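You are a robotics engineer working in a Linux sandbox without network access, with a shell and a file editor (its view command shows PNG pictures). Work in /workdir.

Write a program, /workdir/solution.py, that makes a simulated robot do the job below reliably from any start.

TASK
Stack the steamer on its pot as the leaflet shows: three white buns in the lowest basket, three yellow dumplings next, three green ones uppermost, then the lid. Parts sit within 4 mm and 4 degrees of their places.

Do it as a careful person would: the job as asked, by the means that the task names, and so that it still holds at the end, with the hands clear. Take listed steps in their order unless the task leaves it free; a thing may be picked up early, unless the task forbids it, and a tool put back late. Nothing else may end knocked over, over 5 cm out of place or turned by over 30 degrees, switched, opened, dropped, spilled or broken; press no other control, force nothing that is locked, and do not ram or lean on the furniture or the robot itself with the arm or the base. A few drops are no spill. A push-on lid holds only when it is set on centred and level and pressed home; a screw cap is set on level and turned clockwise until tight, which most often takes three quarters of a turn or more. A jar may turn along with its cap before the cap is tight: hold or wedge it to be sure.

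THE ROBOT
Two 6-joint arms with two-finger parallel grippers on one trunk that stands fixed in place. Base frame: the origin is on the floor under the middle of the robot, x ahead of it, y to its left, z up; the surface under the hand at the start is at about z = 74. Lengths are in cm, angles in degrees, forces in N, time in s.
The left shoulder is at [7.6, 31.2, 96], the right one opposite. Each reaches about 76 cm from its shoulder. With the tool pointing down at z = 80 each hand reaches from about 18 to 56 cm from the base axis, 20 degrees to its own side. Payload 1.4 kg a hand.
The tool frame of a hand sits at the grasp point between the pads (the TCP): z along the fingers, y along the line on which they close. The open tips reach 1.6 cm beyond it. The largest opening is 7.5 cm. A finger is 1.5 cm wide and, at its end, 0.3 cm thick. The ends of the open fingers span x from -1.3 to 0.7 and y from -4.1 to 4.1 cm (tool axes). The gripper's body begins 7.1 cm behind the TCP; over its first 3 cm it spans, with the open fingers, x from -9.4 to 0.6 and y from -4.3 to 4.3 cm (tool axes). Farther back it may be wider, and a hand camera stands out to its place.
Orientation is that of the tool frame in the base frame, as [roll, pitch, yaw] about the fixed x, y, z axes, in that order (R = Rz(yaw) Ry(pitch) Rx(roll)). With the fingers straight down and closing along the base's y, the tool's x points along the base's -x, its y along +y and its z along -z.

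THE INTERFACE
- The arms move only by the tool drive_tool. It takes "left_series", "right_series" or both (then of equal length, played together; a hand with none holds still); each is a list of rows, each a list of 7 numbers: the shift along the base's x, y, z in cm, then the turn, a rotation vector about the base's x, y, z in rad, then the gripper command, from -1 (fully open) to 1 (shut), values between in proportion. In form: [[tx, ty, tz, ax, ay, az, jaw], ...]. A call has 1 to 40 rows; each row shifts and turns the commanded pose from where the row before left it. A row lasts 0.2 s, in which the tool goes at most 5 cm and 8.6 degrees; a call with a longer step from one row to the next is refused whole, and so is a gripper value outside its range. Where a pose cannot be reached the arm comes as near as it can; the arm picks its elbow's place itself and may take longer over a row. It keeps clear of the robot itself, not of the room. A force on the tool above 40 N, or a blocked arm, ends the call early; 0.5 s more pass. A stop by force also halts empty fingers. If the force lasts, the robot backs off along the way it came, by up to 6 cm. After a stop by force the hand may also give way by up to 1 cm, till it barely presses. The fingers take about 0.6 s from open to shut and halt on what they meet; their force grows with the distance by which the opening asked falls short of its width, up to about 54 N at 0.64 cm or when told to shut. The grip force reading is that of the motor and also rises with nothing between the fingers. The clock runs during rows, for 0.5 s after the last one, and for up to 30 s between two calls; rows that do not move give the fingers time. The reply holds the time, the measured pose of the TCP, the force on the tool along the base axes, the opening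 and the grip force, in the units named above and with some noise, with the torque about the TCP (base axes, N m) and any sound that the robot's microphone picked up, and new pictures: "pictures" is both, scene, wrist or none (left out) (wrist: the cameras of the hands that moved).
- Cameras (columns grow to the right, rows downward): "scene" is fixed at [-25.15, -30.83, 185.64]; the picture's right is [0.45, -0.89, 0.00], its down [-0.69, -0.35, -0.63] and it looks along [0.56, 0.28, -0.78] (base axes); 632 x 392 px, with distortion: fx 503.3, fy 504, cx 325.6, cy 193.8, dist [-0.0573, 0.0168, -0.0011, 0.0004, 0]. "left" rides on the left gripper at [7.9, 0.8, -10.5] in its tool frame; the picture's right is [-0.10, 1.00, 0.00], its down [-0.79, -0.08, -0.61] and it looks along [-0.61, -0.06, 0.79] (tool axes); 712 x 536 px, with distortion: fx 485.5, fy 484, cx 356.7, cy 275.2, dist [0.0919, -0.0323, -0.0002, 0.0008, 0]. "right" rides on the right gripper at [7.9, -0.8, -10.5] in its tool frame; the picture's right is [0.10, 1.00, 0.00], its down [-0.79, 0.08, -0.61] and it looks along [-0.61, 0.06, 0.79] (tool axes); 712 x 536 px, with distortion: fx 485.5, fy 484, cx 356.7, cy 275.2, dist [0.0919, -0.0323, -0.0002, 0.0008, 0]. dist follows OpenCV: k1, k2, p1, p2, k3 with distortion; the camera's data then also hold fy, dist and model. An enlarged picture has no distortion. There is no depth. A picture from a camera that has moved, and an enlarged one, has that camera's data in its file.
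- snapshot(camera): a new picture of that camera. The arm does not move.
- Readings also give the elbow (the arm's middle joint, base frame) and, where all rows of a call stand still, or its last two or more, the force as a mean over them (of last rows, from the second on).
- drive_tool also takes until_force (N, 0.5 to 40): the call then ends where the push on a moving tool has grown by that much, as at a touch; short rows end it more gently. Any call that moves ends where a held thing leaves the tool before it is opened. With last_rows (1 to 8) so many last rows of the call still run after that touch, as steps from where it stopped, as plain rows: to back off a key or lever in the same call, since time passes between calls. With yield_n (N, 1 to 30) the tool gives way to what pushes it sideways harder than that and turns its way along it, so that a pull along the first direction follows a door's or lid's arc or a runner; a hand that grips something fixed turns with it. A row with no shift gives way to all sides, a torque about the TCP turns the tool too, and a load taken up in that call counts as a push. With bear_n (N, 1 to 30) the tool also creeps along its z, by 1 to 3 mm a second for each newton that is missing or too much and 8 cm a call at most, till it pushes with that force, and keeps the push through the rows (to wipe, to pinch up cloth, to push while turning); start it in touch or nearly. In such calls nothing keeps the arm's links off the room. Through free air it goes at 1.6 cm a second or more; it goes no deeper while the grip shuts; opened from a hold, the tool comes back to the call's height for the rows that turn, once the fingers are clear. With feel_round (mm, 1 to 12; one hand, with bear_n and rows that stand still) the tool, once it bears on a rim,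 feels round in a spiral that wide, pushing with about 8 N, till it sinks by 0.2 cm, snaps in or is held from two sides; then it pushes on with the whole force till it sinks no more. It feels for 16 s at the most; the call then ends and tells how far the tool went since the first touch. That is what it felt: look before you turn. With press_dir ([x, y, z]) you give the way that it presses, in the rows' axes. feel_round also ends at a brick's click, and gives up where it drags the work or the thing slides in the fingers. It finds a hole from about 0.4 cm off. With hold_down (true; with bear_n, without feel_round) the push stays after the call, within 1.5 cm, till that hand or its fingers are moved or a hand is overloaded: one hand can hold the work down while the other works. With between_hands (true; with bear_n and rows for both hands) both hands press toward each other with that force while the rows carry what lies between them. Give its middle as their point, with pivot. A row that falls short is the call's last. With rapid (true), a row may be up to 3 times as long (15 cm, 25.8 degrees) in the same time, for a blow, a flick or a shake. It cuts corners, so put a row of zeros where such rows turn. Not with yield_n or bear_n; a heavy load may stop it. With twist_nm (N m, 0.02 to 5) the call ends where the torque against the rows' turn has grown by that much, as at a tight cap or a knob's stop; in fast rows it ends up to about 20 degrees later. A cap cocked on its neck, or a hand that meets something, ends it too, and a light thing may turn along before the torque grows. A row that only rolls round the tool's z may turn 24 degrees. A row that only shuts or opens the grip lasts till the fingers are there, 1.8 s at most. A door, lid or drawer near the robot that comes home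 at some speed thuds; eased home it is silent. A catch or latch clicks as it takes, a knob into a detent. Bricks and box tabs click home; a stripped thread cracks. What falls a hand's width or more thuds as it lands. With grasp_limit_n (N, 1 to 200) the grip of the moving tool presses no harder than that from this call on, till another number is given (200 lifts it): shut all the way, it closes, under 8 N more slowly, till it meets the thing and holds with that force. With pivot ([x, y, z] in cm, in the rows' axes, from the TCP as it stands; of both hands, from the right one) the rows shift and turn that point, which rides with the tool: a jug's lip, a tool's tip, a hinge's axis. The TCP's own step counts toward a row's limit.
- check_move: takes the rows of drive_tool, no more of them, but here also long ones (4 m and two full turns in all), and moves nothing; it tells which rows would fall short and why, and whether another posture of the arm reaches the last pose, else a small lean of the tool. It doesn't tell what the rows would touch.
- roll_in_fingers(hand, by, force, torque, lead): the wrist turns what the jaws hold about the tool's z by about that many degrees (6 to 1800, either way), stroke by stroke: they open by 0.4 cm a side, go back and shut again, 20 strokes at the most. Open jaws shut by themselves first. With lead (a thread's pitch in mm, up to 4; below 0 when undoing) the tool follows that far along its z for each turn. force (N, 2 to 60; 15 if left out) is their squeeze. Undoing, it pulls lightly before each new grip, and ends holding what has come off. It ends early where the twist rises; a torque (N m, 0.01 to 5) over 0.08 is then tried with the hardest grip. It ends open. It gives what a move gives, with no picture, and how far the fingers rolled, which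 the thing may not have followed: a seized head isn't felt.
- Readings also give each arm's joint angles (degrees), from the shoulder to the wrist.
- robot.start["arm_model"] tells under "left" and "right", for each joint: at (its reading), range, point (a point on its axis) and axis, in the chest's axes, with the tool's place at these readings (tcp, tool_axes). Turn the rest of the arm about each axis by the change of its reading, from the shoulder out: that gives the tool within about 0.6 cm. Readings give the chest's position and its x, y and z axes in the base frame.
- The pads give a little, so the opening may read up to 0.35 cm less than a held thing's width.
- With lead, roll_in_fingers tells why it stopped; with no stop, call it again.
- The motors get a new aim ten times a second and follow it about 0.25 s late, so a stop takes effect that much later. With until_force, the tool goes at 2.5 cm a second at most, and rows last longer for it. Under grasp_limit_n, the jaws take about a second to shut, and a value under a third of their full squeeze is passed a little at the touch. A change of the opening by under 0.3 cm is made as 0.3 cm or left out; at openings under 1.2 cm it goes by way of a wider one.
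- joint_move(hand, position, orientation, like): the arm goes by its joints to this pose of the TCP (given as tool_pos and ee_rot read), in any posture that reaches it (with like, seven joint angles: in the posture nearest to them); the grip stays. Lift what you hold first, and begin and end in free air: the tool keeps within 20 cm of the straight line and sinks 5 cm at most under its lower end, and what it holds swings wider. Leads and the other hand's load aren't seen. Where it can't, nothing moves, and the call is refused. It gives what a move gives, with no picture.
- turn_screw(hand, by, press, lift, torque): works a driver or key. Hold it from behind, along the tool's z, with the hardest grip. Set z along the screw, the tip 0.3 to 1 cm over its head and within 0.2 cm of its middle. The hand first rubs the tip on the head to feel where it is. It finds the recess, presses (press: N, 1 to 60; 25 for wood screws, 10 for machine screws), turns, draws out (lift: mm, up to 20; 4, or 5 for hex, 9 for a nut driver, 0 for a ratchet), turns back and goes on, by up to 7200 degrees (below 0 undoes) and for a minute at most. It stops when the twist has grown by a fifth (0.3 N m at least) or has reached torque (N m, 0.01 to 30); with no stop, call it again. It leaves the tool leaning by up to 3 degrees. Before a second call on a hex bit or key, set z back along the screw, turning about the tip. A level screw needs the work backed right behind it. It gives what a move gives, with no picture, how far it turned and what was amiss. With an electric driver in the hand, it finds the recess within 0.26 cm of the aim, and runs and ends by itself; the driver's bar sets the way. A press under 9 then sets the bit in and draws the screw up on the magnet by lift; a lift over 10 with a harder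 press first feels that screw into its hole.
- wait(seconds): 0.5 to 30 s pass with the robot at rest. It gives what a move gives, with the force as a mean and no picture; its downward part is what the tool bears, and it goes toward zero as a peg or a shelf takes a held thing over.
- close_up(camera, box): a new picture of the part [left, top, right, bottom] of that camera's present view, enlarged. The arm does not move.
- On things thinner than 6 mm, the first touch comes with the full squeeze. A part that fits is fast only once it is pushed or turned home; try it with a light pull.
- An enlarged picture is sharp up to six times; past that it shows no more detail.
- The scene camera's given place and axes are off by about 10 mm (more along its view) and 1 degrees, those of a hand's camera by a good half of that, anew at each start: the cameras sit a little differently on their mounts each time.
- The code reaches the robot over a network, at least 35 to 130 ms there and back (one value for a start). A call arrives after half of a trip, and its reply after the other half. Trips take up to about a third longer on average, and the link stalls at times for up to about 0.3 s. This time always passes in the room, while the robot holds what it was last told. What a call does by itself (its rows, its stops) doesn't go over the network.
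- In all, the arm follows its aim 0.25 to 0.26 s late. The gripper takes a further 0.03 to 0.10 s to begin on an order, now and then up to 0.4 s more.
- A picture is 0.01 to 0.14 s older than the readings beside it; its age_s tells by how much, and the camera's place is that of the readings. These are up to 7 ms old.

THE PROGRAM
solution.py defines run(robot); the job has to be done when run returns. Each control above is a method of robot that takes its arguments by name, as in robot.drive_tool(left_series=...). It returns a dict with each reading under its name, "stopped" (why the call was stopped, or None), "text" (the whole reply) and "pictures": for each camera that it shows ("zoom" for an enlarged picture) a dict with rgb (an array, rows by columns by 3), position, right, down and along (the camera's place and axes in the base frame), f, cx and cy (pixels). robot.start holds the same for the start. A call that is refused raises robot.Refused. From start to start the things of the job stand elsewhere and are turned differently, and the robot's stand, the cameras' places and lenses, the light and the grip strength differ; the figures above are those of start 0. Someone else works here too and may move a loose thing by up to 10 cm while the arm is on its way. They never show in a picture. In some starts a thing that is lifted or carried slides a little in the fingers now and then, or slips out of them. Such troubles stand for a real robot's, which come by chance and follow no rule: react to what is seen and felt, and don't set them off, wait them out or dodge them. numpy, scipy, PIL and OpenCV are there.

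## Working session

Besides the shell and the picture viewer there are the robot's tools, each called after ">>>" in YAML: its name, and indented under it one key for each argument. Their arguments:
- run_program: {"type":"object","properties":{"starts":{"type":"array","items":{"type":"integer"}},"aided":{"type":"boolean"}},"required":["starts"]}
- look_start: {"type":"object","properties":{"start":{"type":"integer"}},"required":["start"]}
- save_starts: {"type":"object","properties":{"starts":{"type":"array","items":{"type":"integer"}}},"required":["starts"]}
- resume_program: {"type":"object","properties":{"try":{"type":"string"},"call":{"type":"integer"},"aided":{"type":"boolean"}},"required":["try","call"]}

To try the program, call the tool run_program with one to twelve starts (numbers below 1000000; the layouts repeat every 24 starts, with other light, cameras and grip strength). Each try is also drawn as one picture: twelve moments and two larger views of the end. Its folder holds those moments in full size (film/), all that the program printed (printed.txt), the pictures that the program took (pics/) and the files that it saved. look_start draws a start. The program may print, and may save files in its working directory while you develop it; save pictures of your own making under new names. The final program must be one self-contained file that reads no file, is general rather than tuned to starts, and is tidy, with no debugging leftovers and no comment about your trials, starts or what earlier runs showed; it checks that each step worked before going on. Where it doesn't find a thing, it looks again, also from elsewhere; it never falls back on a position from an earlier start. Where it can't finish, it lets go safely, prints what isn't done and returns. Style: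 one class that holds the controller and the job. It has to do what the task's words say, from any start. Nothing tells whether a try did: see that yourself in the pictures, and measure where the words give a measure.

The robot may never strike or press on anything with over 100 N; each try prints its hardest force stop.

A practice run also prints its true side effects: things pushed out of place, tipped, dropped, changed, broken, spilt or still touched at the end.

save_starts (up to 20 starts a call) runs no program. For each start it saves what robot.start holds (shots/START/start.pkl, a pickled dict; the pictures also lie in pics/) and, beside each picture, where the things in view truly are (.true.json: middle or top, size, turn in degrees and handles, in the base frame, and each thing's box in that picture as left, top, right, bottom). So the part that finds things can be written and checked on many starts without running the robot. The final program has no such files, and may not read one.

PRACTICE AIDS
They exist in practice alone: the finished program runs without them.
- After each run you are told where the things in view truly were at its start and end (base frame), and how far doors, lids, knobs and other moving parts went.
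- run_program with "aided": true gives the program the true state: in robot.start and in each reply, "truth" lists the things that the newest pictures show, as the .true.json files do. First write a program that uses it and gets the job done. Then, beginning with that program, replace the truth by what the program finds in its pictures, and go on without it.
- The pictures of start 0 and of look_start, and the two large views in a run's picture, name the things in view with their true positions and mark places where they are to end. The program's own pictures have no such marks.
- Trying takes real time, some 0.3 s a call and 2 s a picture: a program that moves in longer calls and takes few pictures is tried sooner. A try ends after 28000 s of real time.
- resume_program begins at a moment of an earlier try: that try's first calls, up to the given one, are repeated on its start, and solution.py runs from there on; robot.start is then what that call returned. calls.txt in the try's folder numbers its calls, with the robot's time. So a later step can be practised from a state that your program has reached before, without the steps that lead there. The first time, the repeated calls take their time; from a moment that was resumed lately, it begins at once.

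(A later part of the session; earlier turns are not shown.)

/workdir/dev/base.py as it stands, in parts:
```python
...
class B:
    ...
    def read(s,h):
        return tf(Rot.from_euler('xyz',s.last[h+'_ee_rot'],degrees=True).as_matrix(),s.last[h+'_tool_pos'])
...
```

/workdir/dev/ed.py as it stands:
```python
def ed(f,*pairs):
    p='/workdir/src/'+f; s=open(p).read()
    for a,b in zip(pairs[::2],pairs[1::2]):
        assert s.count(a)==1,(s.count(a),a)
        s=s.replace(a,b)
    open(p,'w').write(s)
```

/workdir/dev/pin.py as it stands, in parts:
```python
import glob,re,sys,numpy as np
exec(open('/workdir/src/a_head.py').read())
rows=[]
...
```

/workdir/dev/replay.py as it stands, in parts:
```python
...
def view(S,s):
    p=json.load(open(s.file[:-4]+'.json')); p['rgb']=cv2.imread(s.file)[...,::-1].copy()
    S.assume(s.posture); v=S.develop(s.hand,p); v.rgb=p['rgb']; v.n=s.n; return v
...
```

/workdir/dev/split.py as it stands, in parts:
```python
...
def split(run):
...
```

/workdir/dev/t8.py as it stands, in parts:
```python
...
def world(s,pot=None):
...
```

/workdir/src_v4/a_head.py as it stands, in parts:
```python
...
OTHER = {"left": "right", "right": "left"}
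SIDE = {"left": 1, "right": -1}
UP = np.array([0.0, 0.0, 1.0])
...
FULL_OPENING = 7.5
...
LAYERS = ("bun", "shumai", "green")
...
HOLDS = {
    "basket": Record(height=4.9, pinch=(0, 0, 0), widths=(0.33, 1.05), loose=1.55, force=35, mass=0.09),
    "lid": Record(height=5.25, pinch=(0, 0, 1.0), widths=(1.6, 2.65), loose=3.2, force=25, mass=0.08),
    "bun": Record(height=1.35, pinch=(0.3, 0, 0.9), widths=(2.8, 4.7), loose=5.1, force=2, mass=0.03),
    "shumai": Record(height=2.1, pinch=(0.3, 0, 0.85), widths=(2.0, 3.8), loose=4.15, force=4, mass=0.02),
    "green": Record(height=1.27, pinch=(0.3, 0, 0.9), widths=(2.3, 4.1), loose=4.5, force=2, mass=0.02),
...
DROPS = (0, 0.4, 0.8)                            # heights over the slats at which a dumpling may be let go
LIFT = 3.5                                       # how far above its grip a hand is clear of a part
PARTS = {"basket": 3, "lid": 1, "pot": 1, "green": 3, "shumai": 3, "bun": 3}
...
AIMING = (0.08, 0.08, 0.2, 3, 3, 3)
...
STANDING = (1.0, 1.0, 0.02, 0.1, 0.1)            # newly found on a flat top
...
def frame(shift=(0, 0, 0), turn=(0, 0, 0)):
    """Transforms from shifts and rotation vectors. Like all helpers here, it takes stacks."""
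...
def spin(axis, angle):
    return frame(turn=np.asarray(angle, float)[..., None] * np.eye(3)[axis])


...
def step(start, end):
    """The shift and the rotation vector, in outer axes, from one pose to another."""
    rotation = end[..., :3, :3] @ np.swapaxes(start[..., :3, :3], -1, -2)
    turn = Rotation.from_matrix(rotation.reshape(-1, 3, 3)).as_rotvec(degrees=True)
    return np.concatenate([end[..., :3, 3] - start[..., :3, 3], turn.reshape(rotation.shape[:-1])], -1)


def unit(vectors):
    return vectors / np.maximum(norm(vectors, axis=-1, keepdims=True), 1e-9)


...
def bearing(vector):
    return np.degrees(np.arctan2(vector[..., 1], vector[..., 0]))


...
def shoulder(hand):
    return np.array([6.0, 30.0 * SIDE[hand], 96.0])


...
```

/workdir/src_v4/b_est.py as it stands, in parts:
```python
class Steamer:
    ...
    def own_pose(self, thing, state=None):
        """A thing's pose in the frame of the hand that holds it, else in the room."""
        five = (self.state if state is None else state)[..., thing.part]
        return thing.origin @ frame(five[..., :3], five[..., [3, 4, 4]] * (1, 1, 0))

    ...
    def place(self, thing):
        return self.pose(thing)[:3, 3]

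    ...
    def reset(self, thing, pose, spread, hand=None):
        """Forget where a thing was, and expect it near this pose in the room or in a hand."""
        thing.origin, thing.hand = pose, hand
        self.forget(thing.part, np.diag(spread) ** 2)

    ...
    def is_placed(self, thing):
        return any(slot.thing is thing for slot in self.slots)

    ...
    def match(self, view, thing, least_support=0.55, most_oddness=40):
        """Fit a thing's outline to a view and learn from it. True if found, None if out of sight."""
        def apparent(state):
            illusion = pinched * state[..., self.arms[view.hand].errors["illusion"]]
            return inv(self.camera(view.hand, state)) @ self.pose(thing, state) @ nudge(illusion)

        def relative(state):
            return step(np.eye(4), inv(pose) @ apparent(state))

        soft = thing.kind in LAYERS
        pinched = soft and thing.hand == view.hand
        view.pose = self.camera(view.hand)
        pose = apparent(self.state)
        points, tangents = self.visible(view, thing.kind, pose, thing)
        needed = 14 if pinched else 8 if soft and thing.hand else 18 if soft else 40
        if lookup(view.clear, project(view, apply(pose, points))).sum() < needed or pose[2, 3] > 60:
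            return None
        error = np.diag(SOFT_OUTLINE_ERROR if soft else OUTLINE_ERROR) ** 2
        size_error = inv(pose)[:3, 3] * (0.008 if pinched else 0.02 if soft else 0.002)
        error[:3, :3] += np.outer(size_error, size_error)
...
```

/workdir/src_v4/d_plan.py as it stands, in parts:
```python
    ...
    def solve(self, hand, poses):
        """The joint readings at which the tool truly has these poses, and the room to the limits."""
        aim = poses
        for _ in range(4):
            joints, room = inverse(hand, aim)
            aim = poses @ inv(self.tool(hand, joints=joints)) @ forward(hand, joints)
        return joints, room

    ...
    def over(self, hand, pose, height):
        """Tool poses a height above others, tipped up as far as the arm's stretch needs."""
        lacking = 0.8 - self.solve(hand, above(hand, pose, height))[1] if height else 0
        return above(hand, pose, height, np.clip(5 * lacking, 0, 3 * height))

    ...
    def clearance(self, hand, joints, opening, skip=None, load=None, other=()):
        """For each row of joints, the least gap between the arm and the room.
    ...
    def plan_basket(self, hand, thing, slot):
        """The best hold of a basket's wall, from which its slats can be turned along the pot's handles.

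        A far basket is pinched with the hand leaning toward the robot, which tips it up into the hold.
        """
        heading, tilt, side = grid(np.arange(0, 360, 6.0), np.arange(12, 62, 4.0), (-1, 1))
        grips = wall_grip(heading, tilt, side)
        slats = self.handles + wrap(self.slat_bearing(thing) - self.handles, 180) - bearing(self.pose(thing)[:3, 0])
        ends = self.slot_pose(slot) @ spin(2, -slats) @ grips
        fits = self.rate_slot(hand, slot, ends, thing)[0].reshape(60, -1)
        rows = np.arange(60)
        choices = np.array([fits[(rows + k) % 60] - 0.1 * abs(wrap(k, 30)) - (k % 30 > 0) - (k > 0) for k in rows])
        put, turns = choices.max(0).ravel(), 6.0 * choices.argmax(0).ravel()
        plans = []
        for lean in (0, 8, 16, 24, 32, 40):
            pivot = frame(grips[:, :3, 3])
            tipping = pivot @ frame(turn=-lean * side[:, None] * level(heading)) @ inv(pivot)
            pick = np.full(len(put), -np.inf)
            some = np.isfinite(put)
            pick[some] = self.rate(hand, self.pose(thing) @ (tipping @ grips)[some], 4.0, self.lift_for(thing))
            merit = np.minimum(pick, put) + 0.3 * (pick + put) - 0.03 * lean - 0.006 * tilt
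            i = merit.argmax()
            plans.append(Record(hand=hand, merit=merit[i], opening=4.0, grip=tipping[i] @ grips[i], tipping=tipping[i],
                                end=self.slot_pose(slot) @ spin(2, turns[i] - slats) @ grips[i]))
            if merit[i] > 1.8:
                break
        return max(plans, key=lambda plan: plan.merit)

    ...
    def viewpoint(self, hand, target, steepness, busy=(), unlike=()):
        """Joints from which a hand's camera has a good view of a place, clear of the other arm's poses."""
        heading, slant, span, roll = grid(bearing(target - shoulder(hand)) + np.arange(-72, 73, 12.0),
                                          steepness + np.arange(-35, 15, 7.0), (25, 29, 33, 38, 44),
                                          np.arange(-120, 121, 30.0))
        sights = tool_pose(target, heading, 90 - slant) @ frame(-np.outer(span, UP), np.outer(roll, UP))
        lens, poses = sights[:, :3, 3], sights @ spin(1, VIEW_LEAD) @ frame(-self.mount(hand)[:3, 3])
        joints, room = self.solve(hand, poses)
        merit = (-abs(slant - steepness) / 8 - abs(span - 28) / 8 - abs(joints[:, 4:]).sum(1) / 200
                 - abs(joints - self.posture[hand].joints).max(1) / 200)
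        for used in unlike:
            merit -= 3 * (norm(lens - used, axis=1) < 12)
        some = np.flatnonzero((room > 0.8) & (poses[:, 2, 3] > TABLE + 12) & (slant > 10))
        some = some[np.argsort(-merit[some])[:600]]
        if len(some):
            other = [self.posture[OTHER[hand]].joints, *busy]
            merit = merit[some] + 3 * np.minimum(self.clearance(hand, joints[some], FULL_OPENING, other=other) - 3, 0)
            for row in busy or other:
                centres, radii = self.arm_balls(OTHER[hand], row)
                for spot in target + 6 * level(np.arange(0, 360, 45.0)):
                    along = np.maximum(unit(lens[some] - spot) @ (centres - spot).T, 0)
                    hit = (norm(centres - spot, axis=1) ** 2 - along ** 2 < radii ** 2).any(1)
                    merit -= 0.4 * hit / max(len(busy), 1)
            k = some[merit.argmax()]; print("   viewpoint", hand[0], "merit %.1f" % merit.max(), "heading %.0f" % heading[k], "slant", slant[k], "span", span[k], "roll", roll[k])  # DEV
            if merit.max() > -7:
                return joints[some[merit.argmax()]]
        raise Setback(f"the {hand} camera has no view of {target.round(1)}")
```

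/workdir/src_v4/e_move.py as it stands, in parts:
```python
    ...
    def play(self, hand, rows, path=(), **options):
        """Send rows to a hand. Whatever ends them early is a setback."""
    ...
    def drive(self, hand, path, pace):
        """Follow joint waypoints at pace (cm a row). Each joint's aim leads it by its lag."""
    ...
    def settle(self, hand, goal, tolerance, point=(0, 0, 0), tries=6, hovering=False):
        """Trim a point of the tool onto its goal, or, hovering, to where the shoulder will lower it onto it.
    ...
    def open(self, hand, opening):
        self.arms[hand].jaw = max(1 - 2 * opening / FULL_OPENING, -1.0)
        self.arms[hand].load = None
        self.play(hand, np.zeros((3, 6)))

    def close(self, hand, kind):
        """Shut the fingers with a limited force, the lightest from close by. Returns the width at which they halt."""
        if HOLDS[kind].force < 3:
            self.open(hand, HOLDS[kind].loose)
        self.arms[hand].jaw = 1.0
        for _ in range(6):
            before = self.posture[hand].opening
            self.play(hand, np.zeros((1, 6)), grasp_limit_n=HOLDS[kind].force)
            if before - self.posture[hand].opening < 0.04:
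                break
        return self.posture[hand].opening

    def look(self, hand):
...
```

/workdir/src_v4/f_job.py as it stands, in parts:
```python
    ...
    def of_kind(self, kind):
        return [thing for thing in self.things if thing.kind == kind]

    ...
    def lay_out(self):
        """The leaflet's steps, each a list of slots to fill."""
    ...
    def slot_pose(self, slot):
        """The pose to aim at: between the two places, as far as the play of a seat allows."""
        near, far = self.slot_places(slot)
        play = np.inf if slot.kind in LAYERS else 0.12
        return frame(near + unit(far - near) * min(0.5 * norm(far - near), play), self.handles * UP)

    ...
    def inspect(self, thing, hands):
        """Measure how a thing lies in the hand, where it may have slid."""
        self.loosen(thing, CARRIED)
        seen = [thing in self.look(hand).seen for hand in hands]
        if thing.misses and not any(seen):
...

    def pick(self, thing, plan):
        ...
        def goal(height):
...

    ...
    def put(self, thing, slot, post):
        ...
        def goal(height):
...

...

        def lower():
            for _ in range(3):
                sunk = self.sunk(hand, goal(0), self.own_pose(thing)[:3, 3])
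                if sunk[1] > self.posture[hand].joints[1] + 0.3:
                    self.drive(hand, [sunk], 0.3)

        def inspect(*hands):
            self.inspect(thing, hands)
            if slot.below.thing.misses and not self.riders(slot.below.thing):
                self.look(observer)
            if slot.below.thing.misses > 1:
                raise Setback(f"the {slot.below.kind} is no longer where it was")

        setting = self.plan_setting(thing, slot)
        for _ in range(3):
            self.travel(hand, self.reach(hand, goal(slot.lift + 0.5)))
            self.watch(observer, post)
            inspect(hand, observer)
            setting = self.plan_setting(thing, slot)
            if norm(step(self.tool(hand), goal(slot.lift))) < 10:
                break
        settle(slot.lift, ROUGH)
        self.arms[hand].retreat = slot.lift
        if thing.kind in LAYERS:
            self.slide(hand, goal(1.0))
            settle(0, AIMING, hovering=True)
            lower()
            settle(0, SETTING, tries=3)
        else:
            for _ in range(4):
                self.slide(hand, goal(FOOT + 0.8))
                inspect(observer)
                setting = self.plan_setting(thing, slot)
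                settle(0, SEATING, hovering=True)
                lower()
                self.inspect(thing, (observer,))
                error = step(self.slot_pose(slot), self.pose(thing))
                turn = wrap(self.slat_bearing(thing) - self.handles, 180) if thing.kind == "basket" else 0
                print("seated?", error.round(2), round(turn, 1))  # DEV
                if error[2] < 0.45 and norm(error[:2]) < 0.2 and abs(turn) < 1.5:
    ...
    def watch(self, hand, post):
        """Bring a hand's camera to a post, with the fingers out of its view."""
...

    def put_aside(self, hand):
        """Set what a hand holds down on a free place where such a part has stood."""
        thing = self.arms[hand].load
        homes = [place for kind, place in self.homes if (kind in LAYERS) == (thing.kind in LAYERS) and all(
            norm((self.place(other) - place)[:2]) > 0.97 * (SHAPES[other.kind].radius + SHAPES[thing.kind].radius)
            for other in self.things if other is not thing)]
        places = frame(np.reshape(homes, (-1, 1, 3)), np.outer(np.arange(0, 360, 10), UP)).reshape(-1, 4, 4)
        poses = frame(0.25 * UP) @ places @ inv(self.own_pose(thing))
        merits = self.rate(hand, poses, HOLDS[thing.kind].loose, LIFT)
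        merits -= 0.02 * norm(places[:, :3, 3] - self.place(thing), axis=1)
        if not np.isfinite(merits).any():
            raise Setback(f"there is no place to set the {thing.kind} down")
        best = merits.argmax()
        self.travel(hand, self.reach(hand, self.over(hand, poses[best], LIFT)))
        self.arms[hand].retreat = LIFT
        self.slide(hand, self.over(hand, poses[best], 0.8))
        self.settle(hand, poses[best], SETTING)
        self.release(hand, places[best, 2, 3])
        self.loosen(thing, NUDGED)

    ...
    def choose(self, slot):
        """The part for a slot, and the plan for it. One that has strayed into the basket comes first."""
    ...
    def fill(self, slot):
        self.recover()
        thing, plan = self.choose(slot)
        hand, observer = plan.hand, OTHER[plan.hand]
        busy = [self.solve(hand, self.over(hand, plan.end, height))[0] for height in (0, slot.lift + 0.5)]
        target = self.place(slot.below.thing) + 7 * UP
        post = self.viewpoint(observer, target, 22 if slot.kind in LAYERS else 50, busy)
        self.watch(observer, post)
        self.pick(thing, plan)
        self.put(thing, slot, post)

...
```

```bash
cd /workdir/dev; python - <<'E'
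from ed import ed
ed('e_move.py', '''        """Shut the fingers with a limited force, the lightest from close by. Returns the width at which they halt."""
        if HOLDS[kind].force < 3:
            self.open(hand, HOLDS[kind].loose)
        self.arms[hand].jaw = 1.0
        for _ in range(6):
            before = self.posture[hand].opening
            self.play(hand, np.zeros((1, 6)), grasp_limit_n=HOLDS[kind].force)
            if before - self.posture[hand].opening < 0.04:
                break
        return self.posture[hand].opening
''', '''        """Shut the fingers in one go with a limited force. Returns the width at which they halt."""
        self.arms[hand].jaw = 1.0
        self.play(hand, np.zeros((18, 6)), grasp_limit_n=HOLDS[kind].force)
        return self.posture[hand].opening
''')
ed('f_job.py', '''            self.watch(observer, post)
            inspect(hand, observer)
''', '''            post = self.stand_by(observer, slot, goal(0), post)
            inspect(hand, observer)
''', '''            settle(0, AIMING, hovering=True)
            lower()
''', '''            settle(0, AIMING, hovering=True)
            gap = self.clearance(hand, sunk()[None], HOLDS[thing.kind].loose)[0]
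            setting[2, 3] = min(setting[2, 3] + np.clip(RIM_GAP - gap, 0, DROPS[1]), DROPS[-1])
            print("   gap %.2f drop %.2f" % (gap, setting[2, 3]))  # DEV
            settle(0, AIMING, hovering=True, tries=3)
            lower()
''', '''        def lower():
            for _ in range(3):
                sunk = self.sunk(hand, goal(0), self.own_pose(thing)[:3, 3])
                if sunk[1] > self.posture[hand].joints[1] + 0.3:
                    self.drive(hand, [sunk], 0.3)
''', '''        def sunk():
            return self.sunk(hand, goal(0), self.own_pose(thing)[:3, 3])

        def lower():
            for _ in range(3):
                if sunk()[1] > self.posture[hand].joints[1] + 0.3:
                    self.drive(hand, [sunk()], 0.3)
''', '''        hand, observer = plan.hand, OTHER[plan.hand]
        busy = [self.solve(hand, self.over(hand, plan.end, height))[0] for height in (0, slot.lift + 0.5)]
        target = self.place(slot.below.thing) + 7 * UP
        post = self.viewpoint(observer, target, 22 if slot.kind in LAYERS else 50, busy)
        self.watch(observer, post)
        self.pick(thing, plan)
''', '''        post = self.stand_by(OTHER[plan.hand], slot, plan.end)
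        self.pick(thing, plan)
''', '''    def put_aside(self, hand):
''', '''    def stand_by(self, observer, slot, end, post=None):
        """Watch a slot from a post that is clear of the other hand, which lets go there in the pose end."""
        hand = OTHER[observer]
        busy = [self.solve(hand, self.over(hand, end, height))[0] for height in (0, slot.lift + 0.5)]
        if post is None or self.clearance(observer, post[None], FULL_OPENING, other=busy)[0] < 1.5:
            target = self.place(slot.below.thing) + 7 * UP
            post = self.viewpoint(observer, target, 22 if slot.kind in LAYERS else 50, busy)
        self.watch(observer, post)
        return post

    def put_aside(self, hand):
''')
ed('a_head.py', '''LIFT = 3.5  ''', '''RIM_GAP = 0.35                                   # room that the fingers keep to the basket as they let go
REACH_MARGIN = 0.7                               # a held basket may hang this much farther out than planned
LIFT = 3.5  ''')
ed('d_plan.py', '''        ends = self.slot_pose(slot) @ spin(2, -slats) @ grips
        fits =''', '''        farther = frame(REACH_MARGIN * unit(self.slot_pose(slot)[:3, 3] - shoulder(hand)))
        ends = farther @ self.slot_pose(slot) @ spin(2, -slats) @ grips
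        fits =''', '''- 0.03 * lean - 0.006 * tilt
''', '''- 0.03 * lean - 0.006 * tilt
            merit -= 0.5 * (side != SIDE[hand])
''', '''        A far basket is pinched with the hand leaning toward the robot, which tips it up into the hold.
''', '''        A hand on its own side of the basket leaves the slats in view of the other. A far basket is
        pinched with the hand leaning toward the robot, which tips it up into the hold.
''', '''            merit = merit[some] + 3 * np.minimum(self.clearance(hand, joints[some], FULL_OPENING, other=other) - 3, 0)
''', '''            gaps = self.clearance(hand, joints[some], FULL_OPENING, other=other)
            merit = np.where(gaps > 1, merit[some] + 3 * np.minimum(gaps - 3, 0), -np.inf)
''', '''            if merit.max() > -7:
''', '''            if np.isfinite(merit.max()):
''')
E
cat t8.py | head -40; cat > t17.py <<'E'
import sys; args=sys.argv[1:]; sys.argv=sys.argv[:1]
exec(open('t8.py').read()); say=print
def print(*a,**k): pass
def one(k):
    S=world(k,(63.3,3.9)); line=''
    for slots in S.lay_out():
        for slot in slots:
            if slot.kind=='basket':
                thing,plan=S.choose(slot)
                side=np.sign(-(inv(plan.end)@S.slot_pose(slot))[1,3])*SIDE[plan.hand]
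                line+=' %s%s%.1f t%.0f l%.0f h%.0f r%.1f |'%(plan.hand[0],'+' if side>0 else '-',plan.merit,np.degrees(np.arccos(-plan.end[2,2])),norm(step(np.eye(4),plan.tipping)[3:]),bearing(plan.end[:3,2]),S.solve(plan.hand,plan.end)[1])
            else: thing=[t for t in S.of_kind(slot.kind) if not S.is_placed(t)][0]
            S.reset(thing,S.slot_pose(slot),STANDING); slot.thing=thing; thing.slats=0
    return '%d %s'%(k,line)
from multiprocessing import Pool
with Pool(2) as P:
    for l in P.imap(one,range(24)): say(l,flush=True)
E
time OMP_NUM_THREADS=1 python t17.py
```

```text
exec(open('off.py').read())
import common
for h in ():
    for p in (PARKED[h],)+SURVEY[h]: print(h,p,*inverse(h,tool_pose(*p)))
def world(s,pot=None):
    S=Steamer(Record(start=common.load(s))); T={}
    for c in ('scene','left','right'):
        for t in common.truth(s,c): T[t['name'],tuple(t['centre'])]=t
    for t in T.values():
        if t['name'] in KIND:
            k=KIND[t['name']]; th=S.add(k,[*t['centre'][:2],BOARD_TOP if k in LAYERS else TABLE]); th.slats=t["yaw"]
        pass
    S.find_board()
    if not S.of_kind('pot'): S.add('pot',[63.3,3.9,74])
    S.pot=S.base.thing=S.of_kind("pot")[0]; S.handles=45.; S.leaflet=frame(S.place(S.pot),45*UP)@frame((0,-LEAFLET_BEHIND,0))
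    if pot is not None: S.reset(S.pot,frame((*pot,74)),STANDING); S.read_handles=lambda *a:45.; S.take_pot([])
    return S
for s in map(int,sys.argv[1:]):
    S=world(s); print('start',s,len(S.things))
    for slots in S.lay_out():
        for slot in slots:
            taken=[o.thing for o in S.slots if o.thing]; free=sorted([t for t in S.of_kind(slot.kind) if t not in taken],key=lambda t:-S.place(t)[1])
            if not free: slot.thing=S.add(slot.kind,S.slot_pose(slot)[:3,3]); continue
            thing=free[0]; t0=time.time(); plan=S.plan(thing,slot); h=plan.hand
            ps=np.array([S.pose(thing)@plan.grip,plan.end]); q,room=S.solve(h,ps)
            print('  %-6s'%thing.kind,S.place(thing)[:2].round(),h[0],'merit %.2f open %.1f'%(plan.merit,plan.opening),'tilt',np.degrees(np.arccos(-plan.end[2,2])).round(),'incl',np.degrees(np.arcsin(plan.end[2,1])).round(),'lean',norm(step(np.eye(4),plan.tipping)[3:]).round(),'heads',bearing(ps[:,:3,2]).round(),'room',room,'gap',S.clearance(h,q[:1],plan.opening,thing),S.clearance(h,q[1:],HOLDS[thing.kind].loose,thing),'%.1fs'%(time.time()-t0))
            if thing.kind in LAYERS: print('      drop',S.rate_slot(h,slot,plan.end[None],thing))
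            S.reset(thing,S.slot_pose(slot),STANDING); slot.thing=thing; thing.slats=0
0  l+2.1 t44 l0 h24 r4.1 | l+0.9 t60 l24 h19 r8.2 | r+1.9 t52 l0 h-5 r1.4 |
1  l+2.0 t48 l0 h36 r3.2 | l+0.8 t60 l24 h31 r6.0 | r+1.9 t52 l0 h2 r1.6 |
2  l+1.9 t48 l0 h37 r3.0 | l+0.9 t60 l24 h24 r7.5 | r+1.9 t52 l0 h3 r1.6 |
3  l+1.9 t52 l0 h38 r3.5 | l+1.1 t56 l16 h33 r4.5 | r+1.9 t52 l0 h1 r1.6 |
4  l+1.9 t52 l0 h29 r5.5 | l+0.9 t60 l24 h17 r8.5 | r+1.9 t52 l0 h2 r1.6 |
5  l+1.9 t52 l0 h26 r6.0 | l+0.8 t60 l24 h14 r8.8 | r+1.9 t52 l0 h-4 r1.5 |
6  l+1.9 t52 l0 h31 r5.1 | l+1.3 t60 l16 h32 r5.7 | r+1.9 t52 l0 h2 r1.6 |
7  l+2.0 t48 l0 h30 r4.3 | l+1.0 t52 l24 h16 r6.1 | r+1.9 t52 l0 h1 r1.6 |
8  l+1.9 t52 l0 h24 r6.3 | l+1.2 t60 l16 h25 r7.3 | r+1.9 t52 l0 h-2 r1.5 |
9  l+2.0 t44 l0 h40 r1.6 | l+1.3 t60 l16 h16 r8.6 | r+1.9 t52 l0 h4 r1.6 |
10  l+1.9 t52 l0 h25 r6.2 | l+1.0 t60 l24 h40 r3.2 | r+1.9 t52 l0 h4 r1.6 |
11  l+2.0 t48 l0 h30 r4.3 | l+1.3 t60 l8 h39 r3.6 | r+1.9 t52 l0 h4 r1.6 |
12  l+1.9 t52 l0 h27 r5.8 | l+0.9 t60 l24 h26 r7.1 | r+1.9 t52 l0 h3 r1.6 |
13  l+2.0 t48 l0 h33 r3.8 | l+1.2 t60 l16 h25 r7.3 | r+1.9 t52 l0 h3 r1.6 |
14  l+2.1 t44 l0 h33 r2.9 | l+1.2 t60 l16 h22 r7.8 | r+1.9 t52 l0 h1 r1.6 |
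15  l+2.0 t48 l0 h36 r3.2 | l+1.0 t60 l24 h25 r7.3 | r+1.9 t52 l0 h2 r1.6 |
16  l+1.9 t52 l0 h26 r6.0 | l+1.3 t60 l16 h10 r9.1 | r+1.9 t52 l0 h-2 r1.5 |
17  l+1.9 t52 l0 h24 r6.3 | l+1.0 t60 l24 h22 r7.8 | r+1.9 t52 l0 h2 r1.6 |
18  l+1.7 t60 l0 h18 r8.7 | l+0.9 t60 l24 h15 r8.7 | r+1.9 t52 l0 h2 r1.6 |
19  l+1.8 t56 l0 h33 r5.6 | l+1.3 t60 l16 h16 r8.6 | r+1.9 t52 l0 h-1 r1.6 |
20  l+1.8 t56 l0 h34 r5.3 | r+2.0 t48 l0 h2 r1.6 | l+0.7 t60 l24 h27 r5.4 |
21  l+2.1 t44 l0 h37 r2.2 | l+1.0 t52 l24 h38 r2.3 | r+1.9 t52 l0 h2 r1.6 |
22  l+1.9 t52 l0 h18 r7.0 | l+1.2 t52 l16 h36 r2.8 | r+1.9 t52 l0 h-11 r1.0 |
23  l+1.8 t56 l0 h30 r6.3 | l+1.2 t60 l16 h16 r8.6 | r+1.9 t52 l0 h2 r1.6 |
real	0m14.458s
user	0m27.349s
sys	0m0.289s
```

```bash
cd /workdir/runs; sed -n 16,50p 029_start9/dev.log | cut -c1-250; grep -h "look.* ba\*" 029_*/dev.log | grep -c . ; python - <<'E'
import glob,re
for f in sorted(glob.glob('029_*/dev.log')):
    L=open(f).read().split('\n')
    for i,l in enumerate(L):
        if l.startswith('closed basket') or l.startswith('closed lid'):
            lk=[x for x in L[i:i+12] if x.startswith('   look')][:2]
            print(f.split('/')[0][9:],l.split()[1],' || '.join(' ; '.join(re.sub(' +',' ',y) for y in x.split('|') if 'ba*' in y or 'li*' in y) for x in lk)[:200])
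E
```

```text
plan basket [72.6 36.7 74. ] left 2.07 4.0 tilt 44.0 incline 0.0 lean 0.0 heads -24.0 -21.0
   viewpoint r merit -5.2 heading 31 slant 43.0 span 44 roll 90.0
   route r -9 0 0 ends [10.5 11.6] least 10.3
   route l 0 0 0 ends [9.4 1.9] least 1.9
   look 47 l t97 2 | ba 0.75/22 e[-0.01 -0.15 -0.04] tl1/0 | ba 0.78/6 e[-0.01 -0.15 -0.04] tl1/0 | sl -0.5 sh0.84 n2159 est 0.7
   settle 48 True 1 [ 0.3  -0.58  0.05  0.11  1.56 -0.17] -> [-0.08  0.01  0.1  -0.18  1.69  0.21]
   look 51 l t102 2 | ba 0.82/1 e[-0.06 -0.11 -0.04] tl1/0
   settleH 51 True 0 [-0.02  0.02 -0.   -0.24  0.17  0.05] -> [-0.02  0.02 -0.   -0.24  0.17  0.05]
   settle 57 False 6 [-0.26  0.01 -0.92 -0.28  1.02  0.05] -> [-0.19  0.05 -0.01  0.37  0.69  0.37]
closed basket 0.61 [-0.28  0.   -0.05  0.51  0.98  0.41]
   setting merit 1.70 [  0.    0.    0.    0.    0.  -41.7] held [   3.81    7.55    3.16  -28.61 -132.41   11.96]
   route l 0 0 0 ends [3. 3.] least 2.9
   look 64 l t126 1 | ba* 0.90/1 e[-0.91  0.56  0.26] tl2/5
   look 66 r t128 1 | po 0.95/1 e[0. 0. 0.] tl0/0 | ba* 0.54/15 MISS e[-0.91  0.55  0.16] tl2/5 | ba* 0.69/7 MISS e[-0.91  0.55  0.16] tl2/5
   setting merit 1.70 [  0.    0.    0.    0.    0.  -41.7] held [   3.84    7.61    2.59  -28.54 -130.28   11.47]
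   settle 67 True 1 [ 0.4  -0.49 -0.58  0.25 -2.16  0.14] -> [ 0.09 -0.04  0.03  0.35 -1.34  0.12]
   look 70 r t134 1 | ba* 0.56/6 e[-0.85  0.35  0.26] tl0/5
   setting merit 1.70 [  0.    0.    0.    0.    0.  -41.7] held [   3.88    7.57    2.64  -28.35 -129.39   11.67]
   settleH 71 True 1 [ 0.36 -0.19 -0.   -0.34 -0.74  0.05] -> [ 0.08 -0.03  0.   -0.01 -0.11  0.05]
   look 76 r t143 0 | ba* 0.48/2 MISS e[-0.84  0.28  0.02] tl1/6 | ba* 0.63/7 MISS e[-0.84  0.28  0.02] tl1/6
the basket is not seen in the left hand
   route l 0 0 0 ends [3.2 3.2] least 3.0
   settle 83 True 3 [ 0.05 -0.14 -0.54 -0.08  0.45 -0.17] -> [-0.04  0.04 -0.2  -1.84  0.14 -1.11]
   release 84 [2.48 2.49 2.49] 2.31
plan basket [72.5 36.9 74. ] left 2.07 4.0 tilt 44.0 incline 0.0 lean 0.0 heads 37.0 39.0
   viewpoint r merit -1.2 heading 43 slant 50.0 span 29 roll 120.0
   route r -9 0 0 ends [11.6  6.8] least 5.8
   route l 2 0 0 ends [2.9 1.9] least 1.9
   look 92 l t176 1 | ba 0.81/3 e[-0.07  0.14 -0.06] tl1/0
   settle 93 True 1 [ 0.98 -0.27  0.58 -0.29  0.36  0.77] -> [ 0.23  0.11  0.54 -0.43  1.31  1.19]
   look 96 l t181 1 | ba 0.86/2 e[-0.18  0.04 -0.05] tl1/0
   settleH 101 True 5 [ 0.21 -0.01 -0.   -0.36  1.65  0.38] -> [ 0.12 -0.03  0.   -0.33  1.39  0.32]
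   settle 104 True 3 [ 0.7   0.05  1.98 -0.08 -0.42  0.33] -> [-0.05 -0.05 -0.14 -0.34  1.48  0.32]
closed basket 0.59 [ 0.07 -0.03 -0.34 -0.33  1.38  0.32]
   setting merit 1.70 [  0.    0.    0.    0.    0.  -41.7] held [   3.81   -7.5     3.68   41.85 -129.18  -16.72]
163
1 basket  ||  ba* 0.91/2 e[ 0.02 -0.03 -0.04] tl8/8 
1 basket  ba* 1.00/1 e[ 0.19 -0.02 -0.04] tl7/8 ||  ba* 0.89/9 e[ 0.08 -0.06 -0.02] tl7/8 
1 basket  ba* 0.95/6 e[-0.03 -0.07 0.05] tl3/4 ||  ba* 0.96/2 e[-0.05 -0.07 -0.03] tl3/4 
1 lid  li* 0.97/1 e[ 0.04 -0.08 0.16] tl5/5 ||  li* 0.93/2 e[ 0.01 -0.02 0.13] tl5/5
14 basket  ba* 1.00/0 e[-0.08 -0.1 -0.05] tl2/4 ||  ba* 0.94/14 e[-0.02 -0.07 -0. ] tl3/4 
14 basket  ||  ba* 0.95/3 e[ 0.05 0.01 -0.04] tl7/7 
14 basket  ba* 0.98/0 e[ 0.19 -0.11 -0.04] tl6/7 ||  ba* 0.97/5 e[ 0.1 -0.04 -0.06] tl6/7 
14 lid  li* 0.98/0 e[-0. -0.07 0.33] tl6/5 ||  li* 0.96/8 e[ 0.09 -0.02 0.18] tl5/5
2 basket  ba* 0.98/0 e[-0.26 0.35 0.13] tl3/5 ||  ba* 0.95/44 e[ 0.08 0.03 -0.04] tl5/5  ;  ba* 0.94/1 e[ 0.08 0.03 -0.04] tl5/5 
2 basket  ||  ba* 0.94/6 e[0.04 0.02 0.02] tl9/9 
2 basket  ba* 0.78/0 e[-0.3 -0.01 0.16] tl4/4 ||  ba* 0.93/15 e[-0.06 -0.01 0.1 ] tl4/4 
2 lid  li* 0.98/0 e[-0.04 0.02 0.06] tl3/3 ||  li* 0.99/2 e[-0.01 -0.1 0.04] tl3/3
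20 basket  ||  ba* 0.97/0 e[0.03 0.04 0.01] tl3/3 
20 basket  ba* 0.98/1 e[-0.02 -0.41 0.02] tl5/6 ||  ba* 0.98/39 e[ 0.08 -0.07 -0.06] tl6/6  ;  ba* 0.98/1 e[ 0.08 -0.07 -0.06] tl6/6 
20 basket  ba* 0.93/1 e[ 0.01 -0.04 0.09] tl4/5 ||  ba* 0.97/4 e[ 0.02 -0.06 0.08] tl5/5 
20 lid  li* 0.98/3 e[ 0.04 -0.04 0.08] tl2/2 ||  li* 1.00/1 e[ 0.05 -0.04 0.06] tl2/2
21 basket  ba* 0.88/0 e[ 0.01 -0.02 0.03] tl3/3 ||  ba* 0.97/3 e[ 0.04 -0.02 -0.02] tl3/3 
21 basket  ||  ba* 0.94/1 e[ 0.06 -0.05 0. ] tl6/7 
21 basket  ba* 1.00/1 e[-0.07 -0.38 0.32] tl7/8 ||  ba* 0.95/26 e[ 0.06 0.02 -0.05] tl8/8  ;  ba* 0.97/1 e[ 0.06 0.02 -0.05] tl8/8 
21 basket  ba* 0.67/1 e[-0.14 -0.51 0.37] tl7/9 ||  ba* 0.67/23 e[ 0.02 0. -0.02] tl9/9  ;  ba* 0.94/1 e[ 0.02 0. -0.02] tl9/9 
21 basket  ba* 1.00/0 e[ 0.05 -0.06 0.25] tl7/7 ||  ba* 0.97/10 e[ 0.02 -0. 0.12] tl7/7 
21 lid  li* 1.00/0 e[-0.01 -0.1 0.25] tl4/4 ||  li* 0.95/3 e[-0. -0.04 0.18] tl4/4
22 basket  ||  ba* 0.96/0 e[ 0. 0.04 -0.09] tl2/3 
22 basket  ||  ba* 0.95/0 e[-0.01 0.02 -0.02] tl5/5 
22 basket  || 
22 basket  ||  ba* 0.94/1 e[ 0.04 -0.08 0.09] tl6/6 
22 lid  li* 0.96/0 e[-0.01 -0.11 0.24] tl5/5 ||  li* 0.97/6 e[-0.06 -0.03 0.13] tl5/5
23 basket  ||  ba* 0.95/0 e[ 0.1 -0.08 -0.06] tl3/3 
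23 basket  ba* 0.93/0 e[-0.01 -0.04 -0.02] tl3/4 ||  ba* 0.97/3 e[-0.06 -0.05 0.03] tl3/4 
23 basket  ba* 1.00/0 e[-0. -0.3 0.29] tl3/4 ||  ba* 0.95/27 e[-0.02 -0.08 -0.04] tl4/4  ;  ba* 0.96/0 e[-0.02 -0.08 -0.04] tl4/4 
23 lid  li* 1.00/1 e[ 0.15 -0.08 0.18] tl3/3 ||  li* 0.97/4 e[ 0.09 -0. 0.11] tl3/3
3 basket  ||  ba* 0.95/0 e[ 0.04 0.02 -0.03] tl3/4 
3 basket  ||  ba* 0.95/1 e[-0. 0.02 0.1 ] tl4/4 
3 basket  ba* 0.88/0 e[-0.12 -0.09 -0.02] tl6/6 ||  ba* 0.90/10 e[-0.04 -0.06 0.09] tl6/6 
3 lid  li* 0.94/0 e[ 0.09 -0.08 0.27] tl6/6 ||  li* 0.96/4 e[ 0.06 -0.01 0.17] tl6/6
4 basket  ||  ba* 0.93/0 e[ 0.06 0.01 -0.05] tl4/4 
4 basket  ||  ba* 0.95/2 e[ 0. -0.02 0.05] tl7/7 
4 basket  ba* 1.00/1 e[0.09 0.02 0.17] tl8/8 ||  ba* 0.95/4 e[-0.01 0.05 0.09] tl8/8 
4 lid  li* 0.40/18 MISS e[0.39 0.25 0.58] tl6/5  ;  li* 0.53/7 MISS e[0.39 0.25 0.58] tl6/5 ||  li* 0.51/21 e[-0.06 0. 0.14] tl5/4  ;  li* 0.99/5 e[-0.06 0. 0.14] tl5/4
5 basket  ||  ba* 0.96/0 e[ 0.07 0.08 -0.1 ] tl4/4 
5 basket  ba* 0.97/1 e[ 0.52 -0.06 -0.14] tl5/6 ||  ba* 0.94/23 e[ 0.13 0.02 -0.06] tl5/6  ;  ba* 0.93/0 e[ 0.13 0.02 -0.06] tl5/6 
5 basket  ||  ba* 0.95/2 e[0.3 0.04 0.02] tl6/6 
5 basket  ba* 0.95/0 e[ 0.45 -0.2 0.15] tl5/5 ||  ba* 0.94/6 e[ 0.34 -0.11 -0.03] tl5/5 
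5 basket  ba* 0.87/0 e[0.31 0.18 0.22] tl3/4 ||  ba* 0.93/7 e[0.28 0.03 0.13] tl3/4
5 basket  ba* 0.90/3 e[-0.36 1.14 0.53] tl0/4 ||  ba* 0.42/9 e[0.18 0.11 0.03] tl4/4  ;  ba* 0.94/4 e[0.18 0.11 0.03] tl4/4 
5 lid  li* 0.97/0 e[ 0.38 -0.05 0.13] tl5/5 ||  li* 0.91/3 e[ 0.37 -0.09 0.05] tl5/5
7 basket  ba* 0.97/1 e[-0.04 0.12 0.03] tl5/5 ||  ba* 0.94/2 e[ 0.01 0.05 -0. ] tl5/5
7 basket  ba* 0.96/0 e[ 0.14 0. -0.01] tl4/4  ||  ba* 0.96/6 e[ 0.11 0.05 -0.1 ] tl4/4 
7 basket  ||  ba* 0.95/1 e[0.02 0.01 0.06] tl4/4 
7 basket  ||  ba* 0.96/0 e[ 0.02 -0.06 0.04] tl4/4 
9 basket  ba* 0.90/1 e[-0.91 0.56 0.26] tl2/5 ||  ba* 0.54/15 MISS e[-0.91 0.55 0.16] tl2/5  ;  ba* 0.69/7 MISS e[-0.91 0.55 0.16] tl2/5
9 basket  ba* 0.86/4 e[0.48 0.26 0.45] tl4/7 ||  ba* 0.74/17 e[0.33 0.29 0.31] tl4/7 
9 basket  ||  ba* 0.95/2 e[ 0.06 -0.03 0.09] tl6/6 
9 basket  ||  ba* 0.92/0 e[ 0.01 0.03 -0.06] tl5/5 
9 basket  ba* 0.95/2 e[-0.57 0.71 0.53] tl2/4 ||  ba* 0.56/36 e[-0. 0.08 0.05] tl4/4  ;  ba* 0.94/3 e[-0. 0.08 0.05] tl4/4 
9 lid  li* 1.00/0 e[ 0.02 -0.05 0.17] tl7/7 ||  li* 0.96/3 e[-0.03 -0.03 0.06] tl7/7
```

```bash
cd /workdir/dev; python - <<'E'
from ed import ed
ed('b_est.py', '''        soft = thing.kind in LAYERS
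        pinched = soft and thing.hand == view.hand
''', '''        if thing.kind == "basket" and thing.hand == view.hand:
            return None
        soft = thing.kind in LAYERS
        pinched = soft and thing.hand == view.hand
''', '''True if found, None if out of sight."""''', '''True if found, None if too little shows."""''')
E
cd ..; ./mk.sh
```

```text
(no output)
```

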